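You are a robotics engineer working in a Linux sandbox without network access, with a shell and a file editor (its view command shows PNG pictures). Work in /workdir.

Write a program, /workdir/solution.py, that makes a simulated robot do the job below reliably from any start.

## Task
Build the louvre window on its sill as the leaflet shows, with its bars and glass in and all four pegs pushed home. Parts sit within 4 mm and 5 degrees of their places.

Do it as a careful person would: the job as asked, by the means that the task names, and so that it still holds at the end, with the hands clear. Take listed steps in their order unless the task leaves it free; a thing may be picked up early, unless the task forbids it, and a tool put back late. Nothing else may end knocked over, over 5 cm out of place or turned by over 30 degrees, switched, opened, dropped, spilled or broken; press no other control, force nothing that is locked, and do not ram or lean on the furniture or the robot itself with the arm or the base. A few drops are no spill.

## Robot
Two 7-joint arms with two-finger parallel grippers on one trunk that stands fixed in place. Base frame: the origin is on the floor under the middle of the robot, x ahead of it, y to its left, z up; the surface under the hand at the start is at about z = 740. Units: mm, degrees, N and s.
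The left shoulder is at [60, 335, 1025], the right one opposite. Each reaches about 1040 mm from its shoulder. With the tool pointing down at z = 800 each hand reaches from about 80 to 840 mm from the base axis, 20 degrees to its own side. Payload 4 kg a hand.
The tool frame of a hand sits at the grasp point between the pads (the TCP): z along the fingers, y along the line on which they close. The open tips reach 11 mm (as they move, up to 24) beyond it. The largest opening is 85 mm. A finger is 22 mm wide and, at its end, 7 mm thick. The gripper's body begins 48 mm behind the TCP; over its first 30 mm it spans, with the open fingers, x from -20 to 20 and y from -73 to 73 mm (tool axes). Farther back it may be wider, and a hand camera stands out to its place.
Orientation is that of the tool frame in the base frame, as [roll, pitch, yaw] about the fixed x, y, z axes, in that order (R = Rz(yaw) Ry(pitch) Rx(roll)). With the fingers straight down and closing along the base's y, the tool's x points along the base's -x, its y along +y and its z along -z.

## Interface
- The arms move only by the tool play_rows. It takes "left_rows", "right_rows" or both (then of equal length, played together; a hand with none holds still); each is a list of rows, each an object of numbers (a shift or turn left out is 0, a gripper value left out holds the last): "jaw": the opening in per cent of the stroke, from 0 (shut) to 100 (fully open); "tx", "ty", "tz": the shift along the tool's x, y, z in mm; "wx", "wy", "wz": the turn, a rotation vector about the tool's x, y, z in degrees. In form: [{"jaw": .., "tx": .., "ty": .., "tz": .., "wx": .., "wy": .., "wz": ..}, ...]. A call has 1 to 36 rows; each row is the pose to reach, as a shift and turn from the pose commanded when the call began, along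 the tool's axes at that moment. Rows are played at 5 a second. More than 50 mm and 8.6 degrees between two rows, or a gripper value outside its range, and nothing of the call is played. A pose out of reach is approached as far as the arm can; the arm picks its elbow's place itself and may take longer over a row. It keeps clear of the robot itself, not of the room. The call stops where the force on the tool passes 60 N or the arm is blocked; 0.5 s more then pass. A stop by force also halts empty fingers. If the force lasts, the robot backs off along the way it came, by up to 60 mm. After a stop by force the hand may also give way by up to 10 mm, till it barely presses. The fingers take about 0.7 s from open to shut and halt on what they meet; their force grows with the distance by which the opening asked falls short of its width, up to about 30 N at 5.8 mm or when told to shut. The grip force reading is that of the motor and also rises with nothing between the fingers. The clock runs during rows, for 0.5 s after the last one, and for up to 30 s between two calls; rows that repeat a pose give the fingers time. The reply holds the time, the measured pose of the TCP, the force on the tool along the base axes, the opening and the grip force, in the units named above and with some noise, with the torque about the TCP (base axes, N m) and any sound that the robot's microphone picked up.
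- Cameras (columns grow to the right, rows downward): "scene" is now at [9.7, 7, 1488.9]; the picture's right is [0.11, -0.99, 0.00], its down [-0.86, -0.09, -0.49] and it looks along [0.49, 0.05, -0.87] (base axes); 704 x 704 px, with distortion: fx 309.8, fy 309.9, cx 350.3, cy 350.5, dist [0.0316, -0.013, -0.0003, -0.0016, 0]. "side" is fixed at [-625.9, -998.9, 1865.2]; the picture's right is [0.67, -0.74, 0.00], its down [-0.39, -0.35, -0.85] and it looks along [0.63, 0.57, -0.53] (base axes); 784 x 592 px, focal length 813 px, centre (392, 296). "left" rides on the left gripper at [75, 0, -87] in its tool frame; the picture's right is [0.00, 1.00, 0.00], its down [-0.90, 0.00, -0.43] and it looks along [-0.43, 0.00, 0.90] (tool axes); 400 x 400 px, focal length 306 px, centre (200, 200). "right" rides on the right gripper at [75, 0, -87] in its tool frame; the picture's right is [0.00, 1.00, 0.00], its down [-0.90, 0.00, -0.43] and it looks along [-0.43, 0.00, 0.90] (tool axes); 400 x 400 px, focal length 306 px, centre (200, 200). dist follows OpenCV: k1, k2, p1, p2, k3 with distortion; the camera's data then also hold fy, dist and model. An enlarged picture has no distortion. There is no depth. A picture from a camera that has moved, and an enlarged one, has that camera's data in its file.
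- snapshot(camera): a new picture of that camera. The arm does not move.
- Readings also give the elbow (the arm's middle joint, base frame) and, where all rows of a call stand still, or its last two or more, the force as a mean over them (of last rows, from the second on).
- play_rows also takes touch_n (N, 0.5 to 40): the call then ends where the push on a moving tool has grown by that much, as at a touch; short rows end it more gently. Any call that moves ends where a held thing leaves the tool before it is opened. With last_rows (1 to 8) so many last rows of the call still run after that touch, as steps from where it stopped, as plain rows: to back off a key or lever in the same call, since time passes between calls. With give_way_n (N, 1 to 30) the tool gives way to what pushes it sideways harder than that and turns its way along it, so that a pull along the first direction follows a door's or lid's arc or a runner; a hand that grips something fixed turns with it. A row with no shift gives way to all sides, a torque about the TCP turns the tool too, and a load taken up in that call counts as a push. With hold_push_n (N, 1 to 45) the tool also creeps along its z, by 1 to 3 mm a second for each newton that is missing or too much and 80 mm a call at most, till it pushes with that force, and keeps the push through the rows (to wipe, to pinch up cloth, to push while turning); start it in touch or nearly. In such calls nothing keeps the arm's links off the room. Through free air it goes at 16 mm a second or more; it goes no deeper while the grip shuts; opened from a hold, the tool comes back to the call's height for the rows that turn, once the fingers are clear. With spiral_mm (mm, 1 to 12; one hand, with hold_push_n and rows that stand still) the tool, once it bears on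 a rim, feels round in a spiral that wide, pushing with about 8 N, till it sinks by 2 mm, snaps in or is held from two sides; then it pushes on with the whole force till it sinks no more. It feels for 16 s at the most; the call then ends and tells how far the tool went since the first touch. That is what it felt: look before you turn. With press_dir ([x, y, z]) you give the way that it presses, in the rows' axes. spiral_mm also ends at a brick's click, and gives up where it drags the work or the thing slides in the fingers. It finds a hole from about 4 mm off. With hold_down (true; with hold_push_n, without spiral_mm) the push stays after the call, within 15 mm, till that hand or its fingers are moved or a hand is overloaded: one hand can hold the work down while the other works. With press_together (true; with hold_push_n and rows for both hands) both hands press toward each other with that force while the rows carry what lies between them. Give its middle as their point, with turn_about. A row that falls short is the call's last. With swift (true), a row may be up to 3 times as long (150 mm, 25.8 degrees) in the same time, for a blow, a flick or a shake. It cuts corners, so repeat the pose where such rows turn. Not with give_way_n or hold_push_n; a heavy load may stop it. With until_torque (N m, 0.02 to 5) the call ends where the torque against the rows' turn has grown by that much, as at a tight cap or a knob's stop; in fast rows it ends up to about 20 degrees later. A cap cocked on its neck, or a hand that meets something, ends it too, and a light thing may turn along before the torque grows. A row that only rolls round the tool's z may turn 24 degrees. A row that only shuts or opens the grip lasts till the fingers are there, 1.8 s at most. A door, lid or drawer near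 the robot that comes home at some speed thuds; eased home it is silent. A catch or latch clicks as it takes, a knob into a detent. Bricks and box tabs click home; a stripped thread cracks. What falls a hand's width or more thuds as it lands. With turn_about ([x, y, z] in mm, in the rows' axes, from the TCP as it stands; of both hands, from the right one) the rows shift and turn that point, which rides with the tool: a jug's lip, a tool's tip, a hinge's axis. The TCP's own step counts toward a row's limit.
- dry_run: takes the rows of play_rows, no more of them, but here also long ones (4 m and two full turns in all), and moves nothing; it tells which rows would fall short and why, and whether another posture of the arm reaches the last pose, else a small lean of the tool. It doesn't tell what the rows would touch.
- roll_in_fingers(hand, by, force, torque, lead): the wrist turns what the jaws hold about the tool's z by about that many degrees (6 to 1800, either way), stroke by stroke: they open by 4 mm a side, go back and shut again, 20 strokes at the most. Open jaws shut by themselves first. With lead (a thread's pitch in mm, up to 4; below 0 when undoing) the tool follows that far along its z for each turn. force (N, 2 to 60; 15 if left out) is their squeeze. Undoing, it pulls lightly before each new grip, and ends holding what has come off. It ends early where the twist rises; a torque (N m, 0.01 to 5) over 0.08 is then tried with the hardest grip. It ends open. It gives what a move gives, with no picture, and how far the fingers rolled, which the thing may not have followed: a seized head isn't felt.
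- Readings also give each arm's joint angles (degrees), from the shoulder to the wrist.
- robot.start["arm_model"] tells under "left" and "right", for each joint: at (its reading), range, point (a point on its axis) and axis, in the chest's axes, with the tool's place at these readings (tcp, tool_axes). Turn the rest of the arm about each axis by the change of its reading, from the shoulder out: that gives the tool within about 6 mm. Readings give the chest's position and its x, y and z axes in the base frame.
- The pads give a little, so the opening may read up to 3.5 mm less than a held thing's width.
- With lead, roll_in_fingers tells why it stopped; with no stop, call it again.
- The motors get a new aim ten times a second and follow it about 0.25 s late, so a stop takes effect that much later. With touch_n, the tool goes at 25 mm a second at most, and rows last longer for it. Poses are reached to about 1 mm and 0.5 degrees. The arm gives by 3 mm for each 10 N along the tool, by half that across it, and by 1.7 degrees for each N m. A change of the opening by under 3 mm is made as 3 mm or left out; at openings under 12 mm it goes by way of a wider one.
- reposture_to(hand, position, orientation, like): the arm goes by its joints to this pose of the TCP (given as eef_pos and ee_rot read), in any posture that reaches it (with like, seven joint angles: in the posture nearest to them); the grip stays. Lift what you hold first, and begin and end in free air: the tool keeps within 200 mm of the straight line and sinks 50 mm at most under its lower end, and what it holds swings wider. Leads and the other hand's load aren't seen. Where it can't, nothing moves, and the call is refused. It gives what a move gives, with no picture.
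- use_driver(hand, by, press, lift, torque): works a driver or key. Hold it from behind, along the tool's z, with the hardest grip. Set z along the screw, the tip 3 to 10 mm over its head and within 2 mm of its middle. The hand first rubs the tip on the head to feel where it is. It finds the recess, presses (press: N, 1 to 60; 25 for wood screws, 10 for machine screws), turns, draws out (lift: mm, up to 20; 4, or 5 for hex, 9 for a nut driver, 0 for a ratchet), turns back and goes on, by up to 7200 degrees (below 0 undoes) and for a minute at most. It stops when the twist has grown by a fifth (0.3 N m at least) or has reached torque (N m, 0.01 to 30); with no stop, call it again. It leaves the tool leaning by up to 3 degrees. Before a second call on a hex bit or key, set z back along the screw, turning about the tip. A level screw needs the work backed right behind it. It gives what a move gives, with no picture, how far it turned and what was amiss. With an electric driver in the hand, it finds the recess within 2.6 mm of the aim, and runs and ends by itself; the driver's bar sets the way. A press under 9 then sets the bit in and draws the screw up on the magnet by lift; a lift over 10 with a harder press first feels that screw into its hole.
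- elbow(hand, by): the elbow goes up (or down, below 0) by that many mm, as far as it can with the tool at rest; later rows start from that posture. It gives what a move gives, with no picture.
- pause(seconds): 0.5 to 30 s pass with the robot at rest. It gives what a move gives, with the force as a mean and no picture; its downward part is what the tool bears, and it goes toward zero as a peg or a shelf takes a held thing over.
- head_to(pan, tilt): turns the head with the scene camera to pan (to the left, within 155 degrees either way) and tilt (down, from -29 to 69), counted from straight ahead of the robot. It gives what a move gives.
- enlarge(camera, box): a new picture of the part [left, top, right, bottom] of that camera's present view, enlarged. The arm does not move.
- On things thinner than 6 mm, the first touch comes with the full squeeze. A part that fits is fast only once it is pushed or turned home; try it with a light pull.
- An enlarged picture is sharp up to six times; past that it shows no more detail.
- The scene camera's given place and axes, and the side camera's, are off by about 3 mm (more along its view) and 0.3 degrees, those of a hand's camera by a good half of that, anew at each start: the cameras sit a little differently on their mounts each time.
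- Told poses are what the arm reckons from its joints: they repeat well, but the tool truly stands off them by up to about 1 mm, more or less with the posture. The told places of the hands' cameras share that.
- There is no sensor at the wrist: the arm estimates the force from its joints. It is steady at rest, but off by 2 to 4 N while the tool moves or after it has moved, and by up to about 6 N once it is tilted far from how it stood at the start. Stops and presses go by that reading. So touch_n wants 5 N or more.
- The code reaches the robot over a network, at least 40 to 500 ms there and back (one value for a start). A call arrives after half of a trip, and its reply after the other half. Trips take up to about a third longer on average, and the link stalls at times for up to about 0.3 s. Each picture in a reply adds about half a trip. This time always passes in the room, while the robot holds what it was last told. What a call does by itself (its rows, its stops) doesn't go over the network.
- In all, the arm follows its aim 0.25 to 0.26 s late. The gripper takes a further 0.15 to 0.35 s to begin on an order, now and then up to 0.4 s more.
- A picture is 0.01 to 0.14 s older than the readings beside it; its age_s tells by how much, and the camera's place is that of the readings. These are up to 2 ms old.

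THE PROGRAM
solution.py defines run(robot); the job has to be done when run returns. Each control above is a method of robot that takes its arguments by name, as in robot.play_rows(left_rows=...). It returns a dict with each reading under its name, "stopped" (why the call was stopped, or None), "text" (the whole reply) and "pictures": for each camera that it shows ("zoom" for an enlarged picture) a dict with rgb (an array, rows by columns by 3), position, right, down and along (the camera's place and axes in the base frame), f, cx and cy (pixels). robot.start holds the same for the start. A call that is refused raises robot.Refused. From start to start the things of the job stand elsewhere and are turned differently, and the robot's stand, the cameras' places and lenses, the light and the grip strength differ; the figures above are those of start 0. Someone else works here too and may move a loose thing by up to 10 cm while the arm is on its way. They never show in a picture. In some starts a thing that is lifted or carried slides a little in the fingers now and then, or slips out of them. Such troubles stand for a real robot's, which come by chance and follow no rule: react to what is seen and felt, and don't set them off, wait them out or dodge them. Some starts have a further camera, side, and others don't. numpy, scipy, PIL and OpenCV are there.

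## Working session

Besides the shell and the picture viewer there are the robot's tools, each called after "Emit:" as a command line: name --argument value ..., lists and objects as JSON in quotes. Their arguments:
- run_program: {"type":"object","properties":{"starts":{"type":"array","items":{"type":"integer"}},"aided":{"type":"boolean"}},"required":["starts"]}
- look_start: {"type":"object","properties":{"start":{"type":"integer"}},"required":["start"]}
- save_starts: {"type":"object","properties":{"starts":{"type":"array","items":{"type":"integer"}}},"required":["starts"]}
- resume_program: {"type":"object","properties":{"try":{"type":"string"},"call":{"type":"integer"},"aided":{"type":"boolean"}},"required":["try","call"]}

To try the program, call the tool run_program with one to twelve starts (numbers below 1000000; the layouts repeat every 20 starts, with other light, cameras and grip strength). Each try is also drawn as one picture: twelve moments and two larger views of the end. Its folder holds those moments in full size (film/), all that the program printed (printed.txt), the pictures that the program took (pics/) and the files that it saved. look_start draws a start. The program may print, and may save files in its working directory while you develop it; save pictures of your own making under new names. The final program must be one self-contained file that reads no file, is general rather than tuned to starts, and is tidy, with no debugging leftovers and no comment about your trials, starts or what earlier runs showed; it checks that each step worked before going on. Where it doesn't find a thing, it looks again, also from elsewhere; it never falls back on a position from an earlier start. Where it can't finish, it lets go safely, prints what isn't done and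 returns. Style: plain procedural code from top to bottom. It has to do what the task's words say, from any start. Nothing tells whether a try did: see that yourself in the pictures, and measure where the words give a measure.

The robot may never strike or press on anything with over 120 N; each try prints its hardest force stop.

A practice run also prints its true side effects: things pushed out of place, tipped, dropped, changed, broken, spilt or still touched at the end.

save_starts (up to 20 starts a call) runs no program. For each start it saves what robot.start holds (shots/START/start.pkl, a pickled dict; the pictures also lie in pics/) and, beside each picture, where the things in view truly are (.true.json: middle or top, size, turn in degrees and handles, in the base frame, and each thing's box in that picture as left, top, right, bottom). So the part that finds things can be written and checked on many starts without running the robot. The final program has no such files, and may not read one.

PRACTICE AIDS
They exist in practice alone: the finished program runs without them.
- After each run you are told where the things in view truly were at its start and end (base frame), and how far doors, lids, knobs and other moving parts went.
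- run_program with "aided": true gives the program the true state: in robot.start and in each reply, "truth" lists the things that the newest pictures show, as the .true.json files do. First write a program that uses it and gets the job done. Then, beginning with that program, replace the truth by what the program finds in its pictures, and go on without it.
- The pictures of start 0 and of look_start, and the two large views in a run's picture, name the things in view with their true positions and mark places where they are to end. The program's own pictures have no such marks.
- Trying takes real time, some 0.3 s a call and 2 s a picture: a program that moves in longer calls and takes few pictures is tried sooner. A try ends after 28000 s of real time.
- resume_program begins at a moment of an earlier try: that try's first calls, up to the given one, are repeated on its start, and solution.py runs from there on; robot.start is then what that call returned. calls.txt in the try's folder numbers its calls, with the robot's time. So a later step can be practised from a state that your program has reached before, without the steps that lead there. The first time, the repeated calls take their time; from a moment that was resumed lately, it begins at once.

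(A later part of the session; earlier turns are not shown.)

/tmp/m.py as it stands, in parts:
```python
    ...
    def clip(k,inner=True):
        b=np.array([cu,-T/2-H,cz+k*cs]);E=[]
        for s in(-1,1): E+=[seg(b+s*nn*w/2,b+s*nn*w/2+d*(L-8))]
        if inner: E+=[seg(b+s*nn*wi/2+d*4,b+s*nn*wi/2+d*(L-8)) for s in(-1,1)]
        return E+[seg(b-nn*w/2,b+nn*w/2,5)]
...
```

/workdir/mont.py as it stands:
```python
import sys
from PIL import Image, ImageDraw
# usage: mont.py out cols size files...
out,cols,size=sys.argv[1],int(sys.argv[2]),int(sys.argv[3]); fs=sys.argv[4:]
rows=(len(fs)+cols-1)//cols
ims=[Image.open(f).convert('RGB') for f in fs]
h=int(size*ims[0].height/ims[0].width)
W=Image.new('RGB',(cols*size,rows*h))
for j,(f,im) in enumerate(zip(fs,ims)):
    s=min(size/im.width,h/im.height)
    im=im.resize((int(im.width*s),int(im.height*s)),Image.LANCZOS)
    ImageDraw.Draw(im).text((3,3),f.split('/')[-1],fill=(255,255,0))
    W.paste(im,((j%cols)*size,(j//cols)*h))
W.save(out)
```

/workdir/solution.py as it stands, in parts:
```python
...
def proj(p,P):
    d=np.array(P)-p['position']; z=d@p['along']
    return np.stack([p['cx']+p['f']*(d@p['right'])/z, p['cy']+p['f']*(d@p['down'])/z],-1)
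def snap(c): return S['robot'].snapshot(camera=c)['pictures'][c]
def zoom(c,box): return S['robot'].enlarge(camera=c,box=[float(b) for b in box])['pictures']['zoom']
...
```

```bash
cd /workdir; df -h . | tail -1; cat > dev/10_head.py <<'EOF'
"""Builds the louvre window: bars, jambs, sill pegs, glass blades, head rail, head pegs.

Every part has an outline model that is fitted to the edges in the pictures: where it
lies, again in the fingers just before it goes in, and once more where it ends.
Poses are 4 x 4 matrices in the base frame, in mm. The sill's frame has its origin in the
middle of its top, x away from the robot, y along the sill and z up.
"""
import cv2
import numpy as np
from scipy.spatial.transform import Rotation

TABLE = 740.0
HANDS = ("left", "right")
SHOULDER = {"left": np.array([60.0, 335.0, 1025.0]), "right": np.array([60.0, -335.0, 1025.0])}

FRAME_X = -33.0                     # the plane of the jambs and the head rail, on the sill
JAMB_Y = 139.0
BAR_X, BAR_PITCH = -13.0, 44.0
BAR_LENGTH, BAR_DEPTH = 254.0, 22.0
JAMB_HEIGHT, TENON = 210.0, 29.0
CLIP_LEAN, CLIP_PITCH, CLIP_DEPTH = 30.0, 66.0, 63.5
PEG_HEAD, PEG_SHAFT = 16.0, 50.0

# Colours, as log(red / green) and log(blue / green) beyond those of the table.
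TINT = {"wood": (0.95, -0.3), "beech": (0.48, -0.13), "glass": (0.1, 0.19)}

job = {}                            # the robot, its last readings, its cameras and the parts


class Trouble(Exception):
    """A step that could not be done."""


# ---------------------------------------------------------------- geometry

def shift(x=0.0, y=0.0, z=0.0):
    pose = np.eye(4)
    pose[:3, 3] = x, y, z
    return pose


def turn(axis, degrees):
    pose = np.eye(4)
    pose[:3, :3] = Rotation.from_euler(axis, degrees, degrees=True).as_matrix()
    return pose


def from_twist(twist):
    """The pose for a shift (mm) and a rotation vector (degrees)."""
    pose = shift(*twist[:3])
    pose[:3, :3] = Rotation.from_rotvec(twist[3:], degrees=True).as_matrix()
    return pose


def between(start, end):
    """The shift and rotation vector that lead from start to end, in the axes of start."""
    step = inverse(start) @ end
    return np.r_[step[:3, 3], Rotation.from_matrix(step[:3, :3]).as_rotvec(degrees=True)]


def inverse(pose):
    return np.linalg.inv(pose)


def apply(pose, points):
    return np.asarray(points, float) @ pose[:3, :3].T + pose[:3, 3]


def norm(vector):
    return np.linalg.norm(vector, axis=-1)


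def yaw_of(pose):
    return np.degrees(np.arctan2(pose[1, 0], pose[0, 0]))


def level(pose):
    """The pose with its place and heading, stood upright."""
    return shift(*pose[:3, 3]) @ turn("z", yaw_of(pose))


def pointing(lean=0.0, spin=0.0):
    """A tool that points down, spun about its axis, its fingers leaning ahead."""
    return turn("y", -lean) @ turn("z", spin) @ turn("y", 180)


# ---------------------------------------------------------------- models of the parts
# A model has solid boxes that hide what lies behind them, sharp edges (points with
# their directions), round pieces whose outline depends on the view, and spots of colour.

def box(low, high, pose=np.eye(4)):
    low, high = np.array(low, float), np.array(high, float)
    return pose @ shift(*(low + high) / 2), np.abs(high - low) / 2


def line(a, b, step=3.0):
    a, b = np.array(a, float), np.array(b, float)
    count = max(1, int(norm(b - a) / step))
    points = a + np.outer((np.arange(count) + 0.5) / count, b - a)
    return np.hstack([points, np.tile((b - a) / norm(b - a), (count, 1))])


def box_edges(solid, step=3.0):
    pose, half = solid
    edges = []
    for axis in range(3):
        for a, b in ((1, 1), (1, -1), (-1, 1), (-1, -1)):
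            ends = np.roll([[-1, a, b], [1, a, b]], axis, axis=1) * half
            edges.append(line(*apply(pose, ends), step))
    return np.vstack(edges)


def rectangle(pose, half_x, half_y, step=2.0):
    corners = apply(pose, [(-half_x, -half_y, 0), (half_x, -half_y, 0), (half_x, half_y, 0), (-half_x, half_y, 0)])
    return np.vstack([line(corners[i - 1], corners[i], step) for i in range(4)])


def ring(pose, radius, count=20):
    angle = np.arange(count) * 2 * np.pi / count
    cos, sin, zero = np.cos(angle), np.sin(angle), np.zeros(count)
    return np.hstack([apply(pose, radius * np.c_[cos, sin, zero]), np.c_[-sin, cos, zero] @ pose[:3, :3].T])


def turned_piece(pose, profile):
    """Points on a round piece; profile lists (z, radius)."""
    return np.vstack([ring(pose @ shift(z=z), radius, 32)[:, :3] for z, radius in profile])


def model(solids, edges=(), rounds=(), spots=(), tint=None):
    return {"solids": solids, "edges": np.vstack([np.zeros((0, 6)), *edges]), "rounds": rounds,
            "spots": np.vstack([np.zeros((0, 6)), *spots])[:, :3], "tint": tint}


def beam_model(depth, length, height, middle, mortise, bar_radius, peg_z):
    """The sill or the head rail; the origin is in the middle of its top."""
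    solid = box((-depth / 2, -length / 2, -height), (depth / 2, length / 2, 0))
    edges = [box_edges(solid, 5.0)]
    for y in (-JAMB_Y, JAMB_Y):
        edges.append(rectangle(shift(middle, y), mortise[0] / 2, mortise[1] / 2))
        edges.append(ring(shift(-depth / 2, y, peg_z) @ turn("y", 90), 4.5))
    for k in range(-2, 3):
        edges.append(ring(shift(middle + BAR_X - FRAME_X, k * BAR_PITCH), bar_radius, 14))
    spots = [rectangle(np.eye(4), depth / 2 - 5, length / 2 - 8, 25.0)]
    return model([solid], edges, spots=spots, tint="wood")


def clip_frame(index):
    """A clip's floor in the jamb's frame: z runs out of its mouth, x across it."""
    return shift(6.8, 0, 7.2 + CLIP_PITCH * index) @ turn("y", -CLIP_LEAN)


def jamb_model(side):
    """The left (side 1) or right (-1) jamb; the origin is in the middle of its lower shoulder."""
    top = JAMB_HEIGHT + TENON
    solids = [box((-29, -14, 0), (29, 14, JAMB_HEIGHT)),
              box((-9, -14, JAMB_HEIGHT), (9, 14, top - 4)), box((-9, -14, 4 - TENON), (9, 14, 0))]
    solids += [box((-6.4, -14 * side, -3), (6.4, -27.4 * side, CLIP_DEPTH), clip_frame(k)) for k in range(3)]
    edges = [box_edges(solid, step) for solid, step in zip(solids, (4, 2, 2, 5, 5, 5))]
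    edges += [rectangle(shift(z=z), 6, 11) for z in (top, -TENON)]
    edges += [ring(shift(-9, 0, z) @ turn("y", 90), 5.0) for z in (JAMB_HEIGHT + 15, -15)]
    spots = [line((-24, 8 * side, 10), (-24, 8 * side, JAMB_HEIGHT - 10), 15), line((0, 0, JAMB_HEIGHT), (0, 0, top - 4))]
    return model(solids, edges, spots=spots, tint="wood")


def bar_model():
    """The origin is at the foot."""
    profile = [(0, 2), (5, 5), (BAR_LENGTH - 5, 5), (BAR_LENGTH, 2)]
    return model([box((-3.6, -3.6, 3), (3.6, 3.6, BAR_LENGTH - 3))], rounds=[turned_piece(np.eye(4), profile)])


def peg_model():
    """The origin is under the head; x runs along the shaft."""
    head = turned_piece(turn("y", 90), [(-PEG_HEAD, 6), (0.5 - PEG_HEAD, 7), (1.5 - PEG_HEAD, 7.5), (-1, 7.5), (0, 6.8)])
    shaft = turned_piece(turn("y", 90), [(0, 4.1), (PEG_SHAFT - 6, 4.1), (PEG_SHAFT, 2.5)])
    solids = [box((-PEG_HEAD, -5.4, -5.4), (0, 5.4, 5.4)), box((0, -2.9, -2.9), (PEG_SHAFT - 4, 2.9, 2.9))]
    return model(solids, rounds=[head, shaft])


def blade_model():
    """The origin is in the middle of the lower edge; y runs along the blade."""
    solid = box((-2.5, -123, 0), (2.5, 123, 76))
    edges = [rectangle(shift(z=76), 2.5, 123, 4.0)]
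    edges += [rectangle(shift(0, y, 38) @ turn("x", 90), 2.5, 38) for y in (-123, 123)]
    edges += [line((-2.5, y, 76), (2.5, y, 76), 0.6) for y in (-123, 123)]
    return model([solid], edges, spots=[line((0, -122, 76), (0, 122, 76), 6)], tint="glass")


def block_model(size, holes=(), rounds=()):
    """A beech block; the origin is in the middle of its top."""
    solid = box((-size[0] / 2, -size[1] / 2, -size[2]), (size[0] / 2, size[1] / 2, 0))
    spots = [rectangle(np.eye(4), size[0] / 2 - 6, size[1] / 2 - 6, 15.0)]
    return model([solid], [box_edges(solid), *holes], rounds, spots, "beech")


def new_part(name, shape, pose):
    part = {"name": name, "model": shape, "pose": pose}
    job["parts"].append(part)
    return part

EOF
cat > dev/20_vision.py <<'EOF'

# ---------------------------------------------------------------- pictures

def lens_pose(camera):
    """Where a camera is told to be now."""
    return job["scene"]["told"] if camera == "scene" else tool_pose(camera) @ job[camera]["on_tool"]


def told_pose(picture):
    pose = shift(*picture["position"])
    pose[:3, :3] = Rotation.from_matrix(np.c_[picture["right"], picture["down"], picture["along"]]).as_matrix()
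    return pose


def shade(rgb, blur=1.0):
    """Log brightness, so that an edge in shadow counts like one in the light."""
    return np.log(cv2.GaussianBlur(rgb.astype(np.float32), (0, 0), blur) + 12)


def tints(shaded):
    return np.stack([shaded[..., 0] - shaded[..., 1], shaded[..., 2] - shaded[..., 1]], axis=-1)


def set_up_cameras():
    for camera in ("scene",) + HANDS:
        picture = job["last"]["pictures"][camera]
        job[camera] = {"told": told_pose(picture), "f": picture["f"], "size": picture["rgb"].shape[0],
                       "centre": np.array([picture["cx"], picture["cy"]]), "mount": np.eye(4)}
        if camera in HANDS:
            job[camera]["on_tool"] = inverse(tool_pose(camera)) @ told_pose(picture)


def arm_solids(hand, own_camera):
    """Rough boxes round an arm, to know what it hides."""
    tool, half = tool_pose(hand), job["last"][hand + "_width"] / 2
    solids = [box((-21, -45 - half, -80), (21, 45 + half, -47), tool)]
    for side in (-1, 1):
        solids.append(box((-11.5, side * half, -30), (11.5, side * (half + 8), finger_reach(2 * half) + 0.5), tool))
        solids.append(box((-18, side * (half + 2), -48), (18, side * (half + 30), -12), tool))
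    if not own_camera:
        solids += [box((-46, -46, -350), (46, 46, -80), tool), box((0, -48, -185), (85, 48, -140), tool),
                   box((20, -20, -140), (100, 20, -80), tool)]
        elbow = np.array(job["last"][hand + "_elbow"])
        for end in (SHOULDER[hand], apply(tool, (0, 0, -310))):
            link = shift(*elbow)
            link[:3, :3] = Rotation.align_vectors([end - elbow], [(0, 0, 1)])[0].as_matrix()
            solids.append(box((-50, -50, -50), (50, 50, norm(end - elbow) + 50), link))
    return solids


def look(camera, points=None, margin=15.0):
    """A picture, enlarged round the given points as far as that shows more."""
    lens = job[camera]
    size, low = lens["size"], np.zeros(2)
    if points is not None:
        seen = apply(inverse(lens_pose(camera) @ lens["mount"]), np.atleast_2d(points))
        depth = np.maximum(seen[:, 2:], 20.0)
        pixels, pad = lens["centre"] + lens["f"] * seen[:, :2] / depth, margin * lens["f"] / depth
        first, last = np.clip((pixels - pad).min(0), 0, size), np.clip((pixels + pad).max(0), 0, size)
        size = np.clip((last - first).max(), size / 6, size)
        low = np.clip((first + last - size) / 2, 0, lens["size"] - size)
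    picture = job["robot"].enlarge(camera=camera, box=[float(v) for v in (*low, *(low + size))])["pictures"]["zoom"]
    view = {"camera": camera, "told": told_pose(picture), "f": picture["f"], "shade": shade(picture["rgb"]),
            "centre": np.array([picture["cx"], picture["cy"]]),
            "arms": [solid for hand in HANDS for solid in arm_solids(hand, hand == camera)]}
    view["pose"] = view["told"] @ lens["mount"]
    view["slopes"] = [cv2.Sobel(view["shade"], cv2.CV_32F, *way) / 8 for way in ((1, 0), (0, 1))]
    view["grain"] = max(0.002, float(np.median(norm(view["slopes"][0][::3, ::3]))))
    if "table" not in lens:
        colours = tints(view["shade"]).reshape(-1, 2)
        lens["table"] = np.median(colours[colours[:, 0] < np.percentile(colours[:, 0], 8) + 0.1], axis=0)
    return view


def project(view, points):
    seen = apply(inverse(view["pose"]), points)
    return view["centre"] + view["f"] * seen[..., :2] / np.maximum(seen[..., 2:], 1.0)


def sample(image, pixels):
    pixels = (pixels - 0.5).astype(np.float32)
    return cv2.remap(image, pixels[..., 0], pixels[..., 1], cv2.INTER_LINEAR, borderMode=cv2.BORDER_REPLICATE)


def hidden(points, eye, solids):
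    """Which points lie in or behind one of the boxes."""
    covered = np.zeros(len(points), bool)
    for pose, half in solids:
        start = (points - pose[:3, 3]) @ pose[:3, :3]
        ray = (eye - pose[:3, 3]) @ pose[:3, :3] - start + 1e-9
        near, far = (-half + 0.05 - start) / ray, (half - 0.05 - start) / ray
        enter, leave = np.minimum(near, far).max(1), np.maximum(near, far).min(1)
        covered |= (enter < leave) & (leave > 0) & (enter < 1)
    return covered


def solids_of(part):
    return [(part["pose"] @ pose, half) for pose, half in part["model"]["solids"]]


def outline(view, part, alone=False):
    """The part's edges that the view should show, in the part's frame."""
    edges = [part["model"]["edges"]]
    for cloud in part["model"]["rounds"]:
        pixels = project(view, apply(part["pose"], cloud)).astype(np.float32)
        hull = cloud[cv2.convexHull(pixels, returnPoints=False)[:, 0]]
        edges += [line(hull[i - 1], hull[i], 2.5) for i in range(len(hull))]
    edges = np.vstack(edges)
    points, solids = apply(part["pose"], edges[:, :3]), solids_of(part)
    shown = np.ones(len(points), bool)
    if not alone:
        pixels = project(view, points)
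        shown = ((pixels > 4) & (pixels < view["shade"].shape[0] - 4)).all(1)
        solids += view["arms"]
        for other in job["parts"]:
            if other is not part and other["model"]["tint"] != "glass":
                solids += solids_of(other)
    shown[shown] = ~hidden(points[shown], view["pose"][:3, 3], solids)
    return edges[shown]


def match_edges(view, part, reach):
    """Looks to both sides of the part's outline for the picture's edges, reach mm far.

    Gives the outline's points in the part's frame, the way in space that each is measured
    along, and how far that way the picture's edge lies (nan where there is none).
    """
    edges = outline(view, part)
    if len(edges) == 0:
        return np.zeros((0, 3)), np.zeros((0, 3)), np.zeros(0)
    points = apply(part["pose"], edges[:, :3])
    pixels = project(view, points)
    along = project(view, points + 0.1 * edges[:, 3:] @ part["pose"][:3, :3].T) - pixels
    along /= norm(along)[:, None] + 1e-9
    across = np.c_[-along[:, 1], along[:, 0]]
    seen = apply(inverse(view["pose"]), points)
    scale = view["f"] / seen[:, 2]
    width = max(reach * np.median(scale), 2.0)
    steps = np.arange(-np.ceil(width) - 1, np.ceil(width) + 1.1, 0.5)
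    grid = pixels[:, None] + steps[None, :, None] * across[:, None]
    profile = sum(sample(view["shade"], grid + k * along[:, None]) for k in (-2, 0, 2)) / 3
    slope, steps = norm(profile[:, 2:] - profile[:, :-2]), steps[1:-1]
    before, peak, after = slope[:, :-2], slope[:, 1:-1], slope[:, 2:]
    merit = np.sqrt(peak) * ((peak >= before) & (peak > after) & (peak > 3 * view["grain"]))
    merit *= np.exp(-(steps[1:-1] / width) ** 2)
    best = np.arange(len(points)), merit.argmax(1)
    bend = np.minimum(before[best] - 2 * peak[best] + after[best], -1e-9)
    offset = steps[1:-1][best[1]] + 0.25 * (before[best] - after[best]) / bend
    way = np.c_[across, -(across * seen[:, :2]).sum(1) / seen[:, 2]] @ view["pose"][:3, :3].T
    return edges[:, :3], way, np.where(merit[best] > 0, offset / scale, np.nan)


def support(views, part):
    """The share of the part's visible outline that has an edge in the pictures."""
    offsets = np.concatenate([match_edges(view, part, 1.0)[2] for view in views])
    return np.sum(np.abs(offsets) < 0.7) / max(len(offsets), 20)


def fit(views, free, reach=3.0, mounts=None):
    """Moves parts until their outlines lie on the pictures' edges.

    free lists (part, slack), the slack being how far it may be off along and about its
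    own axes. mounts gives a slack to cameras. Gives the cameras' fitted mounts.
    """
    mounts = mounts or {}
    nodes = [part for part, _ in free] + [{"pose": job[camera]["mount"]} for camera in mounts]
    slack = np.concatenate([np.array(s, float) for s in [s for _, s in free] + list(mounts.values())]) + 1e-4
    priors = [node["pose"] for node in nodes]
    column = {camera: 6 * (len(free) + i) for i, camera in enumerate(mounts)}
    for reach in np.geomspace(reach, 1.0, 6):
        rows, offsets = [], []
        for view in views:
            for i, (part, _) in enumerate(free):
                points, way, offset = match_edges(view, part, reach)
                found = np.isfinite(offset)
                points, way = points[found], way[found]
                row = np.zeros((len(points), len(slack)))
                local = way @ part["pose"][:3, :3]
                row[:, 6 * i:6 * i + 6] = np.c_[local, np.radians(np.cross(points, local))]
                if view["camera"] in mounts:
                    seen, local = apply(inverse(view["pose"]) @ part["pose"], points), way @ view["pose"][:3, :3]
                    first = column[view["camera"]]
                    row[:, first:first + 6] = -np.c_[local, np.radians(np.cross(seen, local))]
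                rows.append(row)
                offsets.append(offset[found])
        rows, offsets = np.vstack(rows), np.concatenate(offsets)
        drift = np.concatenate([between(prior, node["pose"]) for prior, node in zip(priors, nodes)])
        step = np.zeros(len(slack))
        for spread in reach * np.array([1, 0.5, 0.3, 0.25, 0.25]):
            weighted = rows.T / (1 + ((offsets - rows @ step) / spread) ** 2) ** 2
            step = np.linalg.solve(weighted @ rows + np.diag(slack ** -2), weighted @ offsets - drift / slack ** 2)
        for node, twist in zip(nodes, step.reshape(-1, 6)):
            node["pose"] = node["pose"] @ from_twist(twist)
        for view in views:
            if view["camera"] in mounts:
                view["pose"] = view["told"] @ nodes[column[view["camera"]] // 6]["pose"]
    return {camera: nodes[first // 6]["pose"] for camera, first in column.items()}


def edge_distances(view):
    """For eight directions, each pixel's distance from the nearest edge of that direction."""
    if "distances" not in view:
        dx, dy = view["slopes"]
        strongest = np.argmax(dx ** 2 + dy ** 2, axis=2)[..., None]
        dx, dy = (np.take_along_axis(slope, strongest, 2)[..., 0] for slope in (dx, dy))
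        counts = [np.clip(slope * 20 / view["grain"], -30000, 30000).astype(np.int16) for slope in (dx, dy)]
        edges = cv2.Canny(*counts, 50, 100, L2gradient=True) > 0
        direction = np.arctan2(dy, dx) * 8 / np.pi
        maps = [~(edges & (np.abs((direction - k) % 8 - 4) < 0.9)) for k in range(8)]
        view["distances"] = np.stack([cv2.distanceTransform(m.astype(np.uint8), cv2.DIST_L2, 3) for m in maps])
    return view["distances"]


def rate_poses(view, part, edges, twists, grain):
    """How well the part would match the view at each of the twists from its pose."""
    seen_from = inverse(view["pose"]) @ part["pose"]
    turns = (seen_from[:3, :3] @ Rotation.from_rotvec(twists[:, 3:], degrees=True).as_matrix()).astype(np.float32)
    origins = apply(seen_from, twists[:, :3]).astype(np.float32)[:, :, None]
    size = view["shade"].shape[0]

    def locate(points):
        seen = turns @ points.T.astype(np.float32) + origins
        scale = np.float32(view["f"]) / np.maximum(seen[:, 2], 1)
        u, v = seen[:, 0] * scale + np.float32(view["centre"][0]), seen[:, 1] * scale + np.float32(view["centre"][1])
        inside = (u > 0) & (v > 0) & (u < size) & (v < size)
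        return u, v, (v.astype(int) * inside, u.astype(int) * inside), inside, scale

    u, v, pixel, inside, scale = locate(edges[:, :3])
    u2, v2 = locate(edges[:, :3] + edges[:, 3:])[:2]
    direction = np.rint(np.arctan2(v2 - v, u2 - u) * (8 / np.pi)).astype(int) % 8
    distance = edge_distances(view)[(direction, *pixel)] / (grain * scale + 1)
    rating = (np.maximum(1 - distance, 0) * inside).mean(1)
    if part["model"]["tint"]:
        _, _, pixel, inside, _ = locate(part["model"]["spots"])
        rating *= 0.2 + 0.8 * (likeness(view, part["model"]["tint"])[pixel] * inside).mean(1)
    return rating


def likeness(view, tint):
    """How much each pixel has that colour, from 0 to 1."""
    if tint not in view:
        off = tints(view["shade"]) - job[view["camera"]]["table"] - TINT[tint]
        view[tint] = np.exp(-(norm(off) / (0.1 + 0.25 * norm(TINT[tint]))) ** 4)
    return view[tint]


def search(views, part, span, tries=4000, allowed=None):
    """Moves the part to its best match within span, along and about its own axes."""
    random, span = np.random.default_rng(0), np.array(span, float)
    wide = span[:3].max() > 30
    edges = [outline(view, part, alone=wide) for view in views]
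    shown = [(view, e[random.permutation(len(e))[:140]], len(e)) for view, e in zip(views, edges) if len(e) > 5]
    if not shown:
        return
    points = np.vstack(edges)[:, :3]
    levers = np.r_[1, 1, 1, [np.radians(norm(np.delete(points, axis, 1)).max()) for axis in range(3)]]
    twists = random.uniform(-span, span, (tries, 6))
    twists[0] = 0
    for grain in (12, 6, 3, 1.5) if wide else (5, 2.5, 1.2):
        if allowed:
            twists = twists[allowed(twists)]
        rating = sum(count * np.concatenate([rate_poses(view, part, e, twists[i:i + 4000], grain)
                                             for i in range(0, len(twists), 4000)]) for view, e, count in shown)
        best = twists[np.argsort(-rating)[:100]]
        jitter = random.normal(0, grain / 3, (3000, 6)) / levers
        twists = np.clip(np.vstack([best, np.repeat(best, 30, axis=0) + jitter]), -span, span)
    part["pose"] = part["pose"] @ from_twist(best[0])

EOF
cat > dev/30_motion.py <<'EOF'

# ---------------------------------------------------------------- motion

def tool_pose(hand):
    pose = shift(*job["last"][hand + "_eef_pos"])
    pose[:3, :3] = Rotation.from_euler("xyz", job["last"][hand + "_ee_rot"], degrees=True).as_matrix()
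    return pose


def finger_reach(opening):
    """How far the finger tips lie beyond the grasp point."""
    return 24 - 57 * (1 - np.sqrt(1 - (opening / 114 - 0.1) ** 2))


def call(control, **arguments):
    reply = getattr(job["robot"], control)(**arguments)
    job["last"] = {**job["last"], **reply}
    return reply


def path(start, poses, stride):
    """Even steps along straight legs through the poses, with a rest at each corner."""
    steps = []
    for pose in poses:
        twist = between(start, pose)
        count = int(np.ceil(max(norm(twist[:3]) / stride, norm(twist[3:]) / 7.5, 1e-6)))
        steps += [start @ from_twist(twist * (i + 1) / count) for i in range(count)] + [pose]
        start = pose
    return steps


def rows_for(start, steps, opening=None):
    rows = [dict(zip(("tx", "ty", "tz", "wx", "wy", "wz"), map(float, between(start, step)))) for step in steps]
    if opening is not None:
        for row in rows:
            row["jaw"] = float(min(opening / 0.85, 100))
    return rows


def move(hand, *poses, stride=40.0, opening=None, **options):
    """Moves the tool through the poses. Tells whether it got there without being stopped."""
    steps = path(tool_pose(hand), poses, stride)
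    start = tool_pose(hand)
    while steps:
        batch, steps = steps[:36], steps[36:]
        if call("play_rows", **{hand + "_rows": rows_for(start, batch, opening)}, **options)["stopped"]:
            return False
        start = batch[-1]
    return True


def set_jaws(hand, opening):
    """Opens or shuts the fingers to that many mm, and gives their opening."""
    call("play_rows", **{hand + "_rows": [{"jaw": float(min(opening / 0.85, 100))}] * 2})
    return job["last"][hand + "_width"]


def raised(pose, by):
    return shift(z=by) @ pose


def at_height(pose, z):
    return raised(pose, z - pose[2, 3])


def park_pose(hand):
    side = 1 if hand == "left" else -1
    return shift(450, 410 * side, 1180) @ pointing(0, 30 * side)

EOF
cat > dev/dbg.py <<'EOF'

# ================================================================ development only
import pickle, time
DBG={'n':0,'views':True}
_look=look
def look(camera, points=None, margin=15.0):
    v=_look(camera,points,margin); DBG['n']+=1; v['id']=DBG['n']
    return v
def pack(v):
    d={k:v[k] for k in('camera','told','f','centre','arms','pose','id')}
    d['rgb']=v.get('rgb'); return d
def fmt(a,n=1): return '['+' '.join('%.*f'%(n,x) for x in np.ravel(a))+']'
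def pp(P): return fmt(P[:3,3])+fmt(Rotation.from_matrix(P[:3,:3]).as_euler('xyz',degrees=True),2)
EOF
cat > dev/t3.py <<'EOF'
def run(robot):
    job.update(robot=robot,last=dict(robot.start),parts=[])
    set_up_cameras()
    truth=robot.start['truth']; rec={'truth':truth,'views':[]}
    enl=robot.enlarge
    class R:
        def __getattr__(s,k): return getattr(robot,k)
        def enlarge(s,**k):
            r=enl(**k); DBG['rgb']=r['pictures']['zoom']['rgb']; return r
    job['robot']=R()
    def shot(tag,*a):
        v=look(*a); v['rgb']=cv2.imencode('.png',DBG['rgb'])[1]; d=pack(v); d['tag']=tag; d['tool']={h:tool_pose(h) for h in HANDS}; rec['views'].append(d)
    def T(n): return [t for t in truth if t['name']==n]
    for h in HANDS: move(h,at_height(tool_pose(h),1180),park_pose(h))
    shot('mid','scene',[(330,-180,740),(330,280,740),(720,-180,780),(720,280,780)],10)
    shot('left','scene',[(340,230,740),(340,600,740),(800,600,826),(340,350,1020),(700,230,1020)],10)
    shot('right','scene',[(320,-130,740),(320,-480,740),(720,-130,1000),(720,-480,780),(340,-240,1000)],10)
    s=np.array(T('window sill')[0]['centre']); r=np.array(T('head rail')[0]['centre'])
    for t,c in(('sill',s),('rail',r)): shot(t,'scene',[c+(0,-190,20),c+(0,190,20)],20)
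    for h,sg in(('right',-1),('left',1)):
        for yaw,dx,dy,lean in((-35,-30,40,0),(0,-120,0,15),(50,-40,30,0),(100,-40,20,0)):
            move(h,shift((s[0]+r[0])/2+dx,s[1]+sg*dy,1080)@turn('z',yaw*sg)@pointing(lean)); print(h,job['last'][h+'_joint angles']); shot('cal',h)
        move(h,park_pose(h))
    b=T('burglar bar')
    if len(b)==5:
        c=np.array(b[0]['centre']); move('right',shift(c[0]-20,c[1],1070)@turn('z',-15)@pointing(22),opening=30); shot('bars','right')
    p=T('frame peg')
    if p:
        c=np.mean([t['centre'] for t in p],0); P=shift(c[0],c[1],900)@turn('z',p[0]['yaw']+90)@shift(-40)@pointing(5)
        move('right',at_height(tool_pose('right'),1100),at_height(P,1100),P,opening=85); shot('pegs','right',[c],90); print('pegs',job['last']['right_joint angles'],fmt(between(P,tool_pose('right'))))
    j=T('left jamb')[0]; c=np.array(j['centre']); move('left',shift(c[0]-30,c[1],1070)@turn('z',j['yaw']+100)@pointing(22)); shot('jamb','left'); print('jamb',job['last']['left_joint angles'])
    g=T('glass blade')
    if g:
        c=np.mean([t['centre'] for t in g],0); move('left',shift(c[0],c[1]+10,1070)@turn('z',90)@pointing(0),shift(c[0],c[1]+10,1070)@turn('z',g[0]['yaw']+180)@shift(-20)@pointing(0)); shot('glass','left'); print('glass',job['last']['left_joint angles'])
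    print(robot.dry_run(right_rows=[{'tz':-20}]))
    rec['job']={k:job[k] for k in('scene','left','right')}
    pickle.dump(rec,open('survey.pkl','wb'))
EOF
cat dev/[123]0_*.py dev/dbg.py dev/t3.py > solution.py; python3 -c "import solution"
```

```text
/dev/vda        252G  1.5G   80G   2% /
```

Emit:
run_program --starts '[21,30]' --aided true

```text
start 21: the program ran to its end; ended at 44 s after 34 calls; force stops 0; side effects: none; picture: runs/005_start21/film.png
truly, at the start (base frame, mm): window sill middle [602.0, 60.0, 760.0], turned -92.0 degrees; left jamb middle [464.0, 300.0, 885.0], turned -87.0 degrees; right jamb middle [583.0, 319.0, 885.0], turned -87.0 degrees; burglar bar middle [372.0, -192.0, 875.0], turned -99.0 degrees; burglar bar middle [415.0, -193.0, 875.0], turned -99.0 degrees; burglar bar middle [455.0, -205.0, 875.0], turned -99.0 degrees; burglar bar middle [498.0, -206.0, 875.0], turned -99.0 degrees; burglar bar middle [537.0, -217.0, 875.0], turned -99.0 degrees; glass blade middle [488.0, 497.0, 788.0], turned -14.0 degrees; glass blade middle [479.0, 463.0, 788.0], turned -14.0 degrees; glass blade middle [470.0, 428.0, 788.0], turned -14.0 degrees; head rail middle [443.0, 63.0, 756.0], turned -79.0 degrees; frame peg middle [421.0, -322.0, 763.0], turned -117.0 degrees; frame peg middle [407.0, -350.0, 763.0], turned -117.0 degrees; frame peg middle [393.0, -379.0, 763.0], turned -117.0 degrees; frame peg middle [378.0, -407.0, 763.0], turned -117.0 degrees
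truly, at the end (base frame, mm): window sill middle [602.0, 60.0, 760.0], turned -92.0 degrees; left jamb middle [464.0, 300.0, 885.0], turned -87.0 degrees; right jamb middle [583.0, 319.0, 885.0], turned -87.0 degrees; burglar bar middle [372.0, -192.0, 875.0], turned -99.0 degrees; burglar bar middle [415.0, -193.0, 875.0], turned -99.0 degrees; burglar bar middle [455.0, -205.0, 875.0], turned -99.0 degrees; burglar bar middle [498.0, -206.0, 875.0], turned -99.0 degrees; burglar bar middle [537.0, -217.0, 875.0], turned -99.0 degrees; glass blade middle [488.0, 497.0, 788.0], turned -14.0 degrees; glass blade middle [479.0, 463.0, 788.0], turned -14.0 degrees; glass blade middle [470.0, 428.0, 788.0], turned -14.0 degrees; head rail middle [443.0, 63.0, 756.0], turned -79.0 degrees; frame peg middle [421.0, -322.0, 763.0], turned -117.0 degrees; frame peg middle [407.0, -350.0, 763.0], turned -117.0 degrees; frame peg middle [393.0, -379.0, 763.0], turned -117.0 degrees; frame peg middle [378.0, -407.0, 763.0], turned -117.0 degrees
 -0.1 -0.1 -0.2]
jamb [-47.1, -6.0, -52.1, 109.2, 2.7, 53.9, 160.3]
glass [-31.7, 22.1, -21.4, 76.1, 7.7, 83.2, 24.7]
{'stopped': None, 'text': 'every row is in reach', 'every row is in reach': '', 'truth': [{'name': 'window sill', 'centre': [602.0, 60.0, 760.0], 'size': [370.0, 124.0, 40.0], 'yaw': -92.0, 'tilt': 0, 'foot_top_z': [740.0, 780.0]}, {'name': 'left jamb', 'centre': [464.0, 300.0, 885.0], 'size': [41.0, 60.0, 268.0], 'yaw': -87.0, 'tilt': 0, 'foot_top_z': [751.0, 1019.0]}, {'name': 'right jamb', 'centre': [583.0, 319.0, 885.0], 'size': [41.0, 60.0, 268.0], 'yaw': -87.0, 'tilt': 0, 'foot_top_z': [751.0, 1019.0]}, {'name': 'burglar bar', 'centre': [372.0, -192.0, 875.0], 'size': [10.0, 10.0, 254.0], 'yaw': -99.0, 'tilt': 1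, 'foot_top_z': [748.0, 1002.0]}, {'name': 'burglar bar', 'centre': [415.0, -193.0, 875.0], 'size': [10.0, 10.0, 254.0], 'yaw': -99.0, 'tilt': 1, 'foot_top_z': [748.0, 1002.0]}, {'name': 'burglar bar', 'centre': [455.0, -205.0, 875.0], 'size': [10.0, 10.0, 254.0], 'yaw': -99.0, 'tilt': 1, 'foot_top_z': [748.0, 1002.0]}, {'name': 'burglar bar', 'centre': [498.0, -206.0, 875.0], 'size': [10.0, 10.0, 254.0], 'yaw': -99.0, 'tilt': 1, 'foot_top_z': [748.0, 1002.0]}, {'name': 'burglar bar', 'centre': [537.0, -217.0, 875.0], 'size': [10.0, 10.0, 254.0], 'yaw': -99.0, 'tilt': 1, 'foot_top_z': [748.0, 1002.0]}, {'name': 'glass blade', 'centre': [488.0, 497.0, 788.0], 'size': [246.0, 5.0, 76.0], 'yaw': -14.0, 'tilt': 0, 'foot_top_z': [750.0, 826.0]}, {'name': 'glass blade', 'centre': [479.0, 463.0, 788.0], 'size': [246.0, 5.0, 76.0], 'yaw': -14.0, 'tilt': 0, 'foot_top_z': [750.0, 826.0]}, {'name': 'glass blade', 'centre': [470.0, 428.0, 788.0], 'size': [246.0, 5.0, 76.0], 'yaw': -14.0, 'tilt': 0, 'foot_top_z': [750.0, 826.0]}, {'name': 'head rail', 'centre': [443.0, 63.0, 756.0], 'size': [350.0, 58.0, 32.0], 'yaw': -79.0, 'tilt': 0, 'foot_top_z': [740.0, 772.0]}, {'name': 'frame peg', 'centre': [421.0, -322.0, 763.0], 'size': [15.0, 15.0, 66.0], 'yaw': -117.0, 'tilt': 90, 'foot_top_z': [755.0, 772.0]}, {'name': 'frame peg', 'centre': [407.0, -350.0, 763.0], 'size': [15.0, 15.0, 66.0], 'yaw': -117.0, 'tilt': 90, 'foot_top_z': [755.0, 772.0]}, {'name': 'frame peg', 'centre': [393.0, -379.0, 763.0], 'size': [15.0, 15.0, 66.0], 'yaw': -117.0, 'tilt': 90, 'foot_top_z': [755.0, 772.0]}, {'name': 'frame peg', 'centre': [378.0, -407.0, 763.0], 'size': [15.0, 15.0, 66.0], 'yaw': -117.0, 'tilt': 90, 'foot_top_z': [755.0, 772.0]}], 'pictures': {}}

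start 30: the program ran to its end; ended at 54 s after 34 calls; force stops 0; side effects: none; picture: runs/005_start30/film.png
truly, at the start (base frame, mm): window sill middle [595.0, 43.0, 760.0], turned -108.0 degrees; left jamb middle [401.0, 302.0, 885.0], turned -92.0 degrees; right jamb middle [522.0, 311.0, 885.0], turned -92.0 degrees; burglar bar middle [443.0, -225.0, 875.0], turned -90.0 degrees; burglar bar middle [486.0, -220.0, 875.0], turned -90.0 degrees; burglar bar middle [527.0, -225.0, 875.0], turned -90.0 degrees; burglar bar middle [570.0, -220.0, 875.0], turned -90.0 degrees; burglar bar middle [611.0, -225.0, 875.0], turned -90.0 degrees; glass blade middle [569.0, 458.0, 788.0], turned 1.0 degrees; glass blade middle [570.0, 422.0, 788.0], turned 1.0 degrees; glass blade middle [570.0, 386.0, 788.0], turned 1.0 degrees; head rail middle [403.0, 60.0, 756.0], turned -84.0 degrees; frame peg middle [453.0, -308.0, 763.0], turned -118.0 degrees; frame peg middle [438.0, -336.0, 763.0], turned -118.0 degrees; frame peg middle [423.0, -365.0, 763.0], turned -118.0 degrees; frame peg middle [408.0, -393.0, 763.0], turned -118.0 degrees
truly, at the end (base frame, mm): window sill middle [595.0, 43.0, 760.0], turned -108.0 degrees; left jamb middle [401.0, 302.0, 885.0], turned -92.0 degrees; right jamb middle [522.0, 311.0, 885.0], turned -92.0 degrees; burglar bar middle [443.0, -225.0, 875.0], turned -90.0 degrees; burglar bar middle [486.0, -220.0, 875.0], turned -90.0 degrees; burglar bar middle [527.0, -225.0, 875.0], turned -90.0 degrees; burglar bar middle [570.0, -220.0, 875.0], turned -90.0 degrees; burglar bar middle [611.0, -225.0, 875.0], turned -90.0 degrees; glass blade middle [569.0, 458.0, 788.0], turned 1.0 degrees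; glass blade middle [570.0, 422.0, 788.0], turned 1.0 degrees; glass blade middle [570.0, 386.0, 788.0], turned 1.0 degrees; head rail middle [403.0, 60.0, 756.0], turned -84.0 degrees; frame peg middle [453.0, -308.0, 763.0], turned -118.0 degrees; frame peg middle [438.0, -336.0, 763.0], turned -118.0 degrees; frame peg middle [423.0, -365.0, 763.0], turned -118.0 degrees; frame peg middle [408.0, -393.0, 763.0], turned -118.0 degrees
.5 0.2 -0.2 -0.0 0.1]
jamb [-30.8, -16.6, -29.9, 117.3, -6.4, 55.6, 175.4]
glass [-12.8, 32.1, -3.2, 58.2, 1.5, 89.5, 9.0]
{'stopped': None, 'text': 'every row is in reach', 'every row is in reach': '', 'truth': [{'name': 'window sill', 'centre': [595.0, 43.0, 760.0], 'size': [370.0, 124.0, 40.0], 'yaw': -108.0, 'tilt': 0, 'foot_top_z': [740.0, 780.0]}, {'name': 'left jamb', 'centre': [401.0, 302.0, 885.0], 'size': [41.0, 60.0, 268.0], 'yaw': -92.0, 'tilt': 0, 'foot_top_z': [751.0, 1019.0]}, {'name': 'right jamb', 'centre': [522.0, 311.0, 885.0], 'size': [41.0, 60.0, 268.0], 'yaw': -92.0, 'tilt': 0, 'foot_top_z': [751.0, 1019.0]}, {'name': 'burglar bar', 'centre': [443.0, -225.0, 875.0], 'size': [10.0, 10.0, 254.0], 'yaw': -90.0, 'tilt': 1, 'foot_top_z': [748.0, 1002.0]}, {'name': 'burglar bar', 'centre': [486.0, -220.0, 875.0], 'size': [10.0, 10.0, 254.0], 'yaw': -90.0, 'tilt': 1, 'foot_top_z': [748.0, 1002.0]}, {'name': 'burglar bar', 'centre': [527.0, -225.0, 875.0], 'size': [10.0, 10.0, 254.0], 'yaw': -90.0, 'tilt': 1, 'foot_top_z': [748.0, 1002.0]}, {'name': 'burglar bar', 'centre': [570.0, -220.0, 875.0], 'size': [10.0, 10.0, 254.0], 'yaw': -90.0, 'tilt': 1, 'foot_top_z': [748.0, 1002.0]}, {'name': 'burglar bar', 'centre': [611.0, -225.0, 875.0], 'size': [10.0, 10.0, 254.0], 'yaw': -90.0, 'tilt': 1, 'foot_top_z': [748.0, 1002.0]},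 {'name': 'glass blade', 'centre': [569.0, 458.0, 788.0], 'size': [246.0, 5.0, 76.0], 'yaw': 1.0, 'tilt': 0, 'foot_top_z': [750.0, 826.0]}, {'name': 'glass blade', 'centre': [570.0, 422.0, 788.0], 'size': [246.0, 5.0, 76.0], 'yaw': 1.0, 'tilt': 0, 'foot_top_z': [750.0, 826.0]}, {'name': 'glass blade', 'centre': [570.0, 386.0, 788.0], 'size': [246.0, 5.0, 76.0], 'yaw': 1.0, 'tilt': 0, 'foot_top_z': [750.0, 826.0]}, {'name': 'head rail', 'centre': [403.0, 60.0, 756.0], 'size': [350.0, 58.0, 32.0], 'yaw': -84.0, 'tilt': 0, 'foot_top_z': [740.0, 772.0]}, {'name': 'frame peg', 'centre': [453.0, -308.0, 763.0], 'size': [15.0, 15.0, 66.0], 'yaw': -118.0, 'tilt': 90, 'foot_top_z': [755.0, 772.0]}, {'name': 'frame peg', 'centre': [438.0, -336.0, 763.0], 'size': [15.0, 15.0, 66.0], 'yaw': -118.0, 'tilt': 90, 'foot_top_z': [755.0, 772.0]}, {'name': 'frame peg', 'centre': [423.0, -365.0, 763.0], 'size': [15.0, 15.0, 66.0], 'yaw': -118.0, 'tilt': 90, 'foot_top_z': [755.0, 772.0]}, {'name': 'frame peg', 'centre': [408.0, -393.0, 763.0], 'size': [15.0, 15.0, 66.0], 'yaw': -118.0, 'tilt': 90, 'foot_top_z': [755.0, 772.0]}], 'pictures': {}}
```

```bash
cd /workdir; head -12 runs/005_start21/printed.txt | cut -c1-150; ls runs/005_start21; P=runs/005_start21/pics;  python3 mont.py /tmp/b.png 6 330 $(ls $P/*zoom.png)
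```

```text
right [15.7, 49.0, -72.8, 49.7, 48.3, 104.6, 150.6]
right [20.7, 35.4, -66.7, 73.2, 46.8, 88.8, 97.8]
right [20.2, 43.3, -54.7, 50.0, 34.7, 99.5, 70.2]
right [24.6, 42.0, -44.7, 47.7, 28.5, 98.7, 23.7]
left [7.5, 28.8, -36.6, 67.4, 16.8, 88.6, 174.0]
left [18.9, 11.6, -32.8, 91.1, 19.1, 70.2, 124.4]
left [16.7, 26.2, -21.8, 68.4, 9.3, 87.6, 93.0]
left [23.4, 25.5, -11.7, 68.0, 4.9, 87.0, 45.8]
pegs [-58.3, 27.1, -75.3, 126.5, 40.3, 49.4, 111.0] [-1.2 -0.3 -0.8 -0.1 -0.1 -0.2]
jamb [-47.1, -6.0, -52.1, 109.2, 2.7, 53.9, 160.3]
glass [-31.7, 22.1, -21.4, 76.1, 7.7, 83.2, 24.7]
{'stopped': None, 'text': 'every row is in reach', 'every row is in reach': '', 'truth': [{'name': 'window sill', 'centre': [602.0, 60.0, 760.0], 'siz
calls.txt
film
film.png
pics
printed.txt
solution.py
survey.pkl
```

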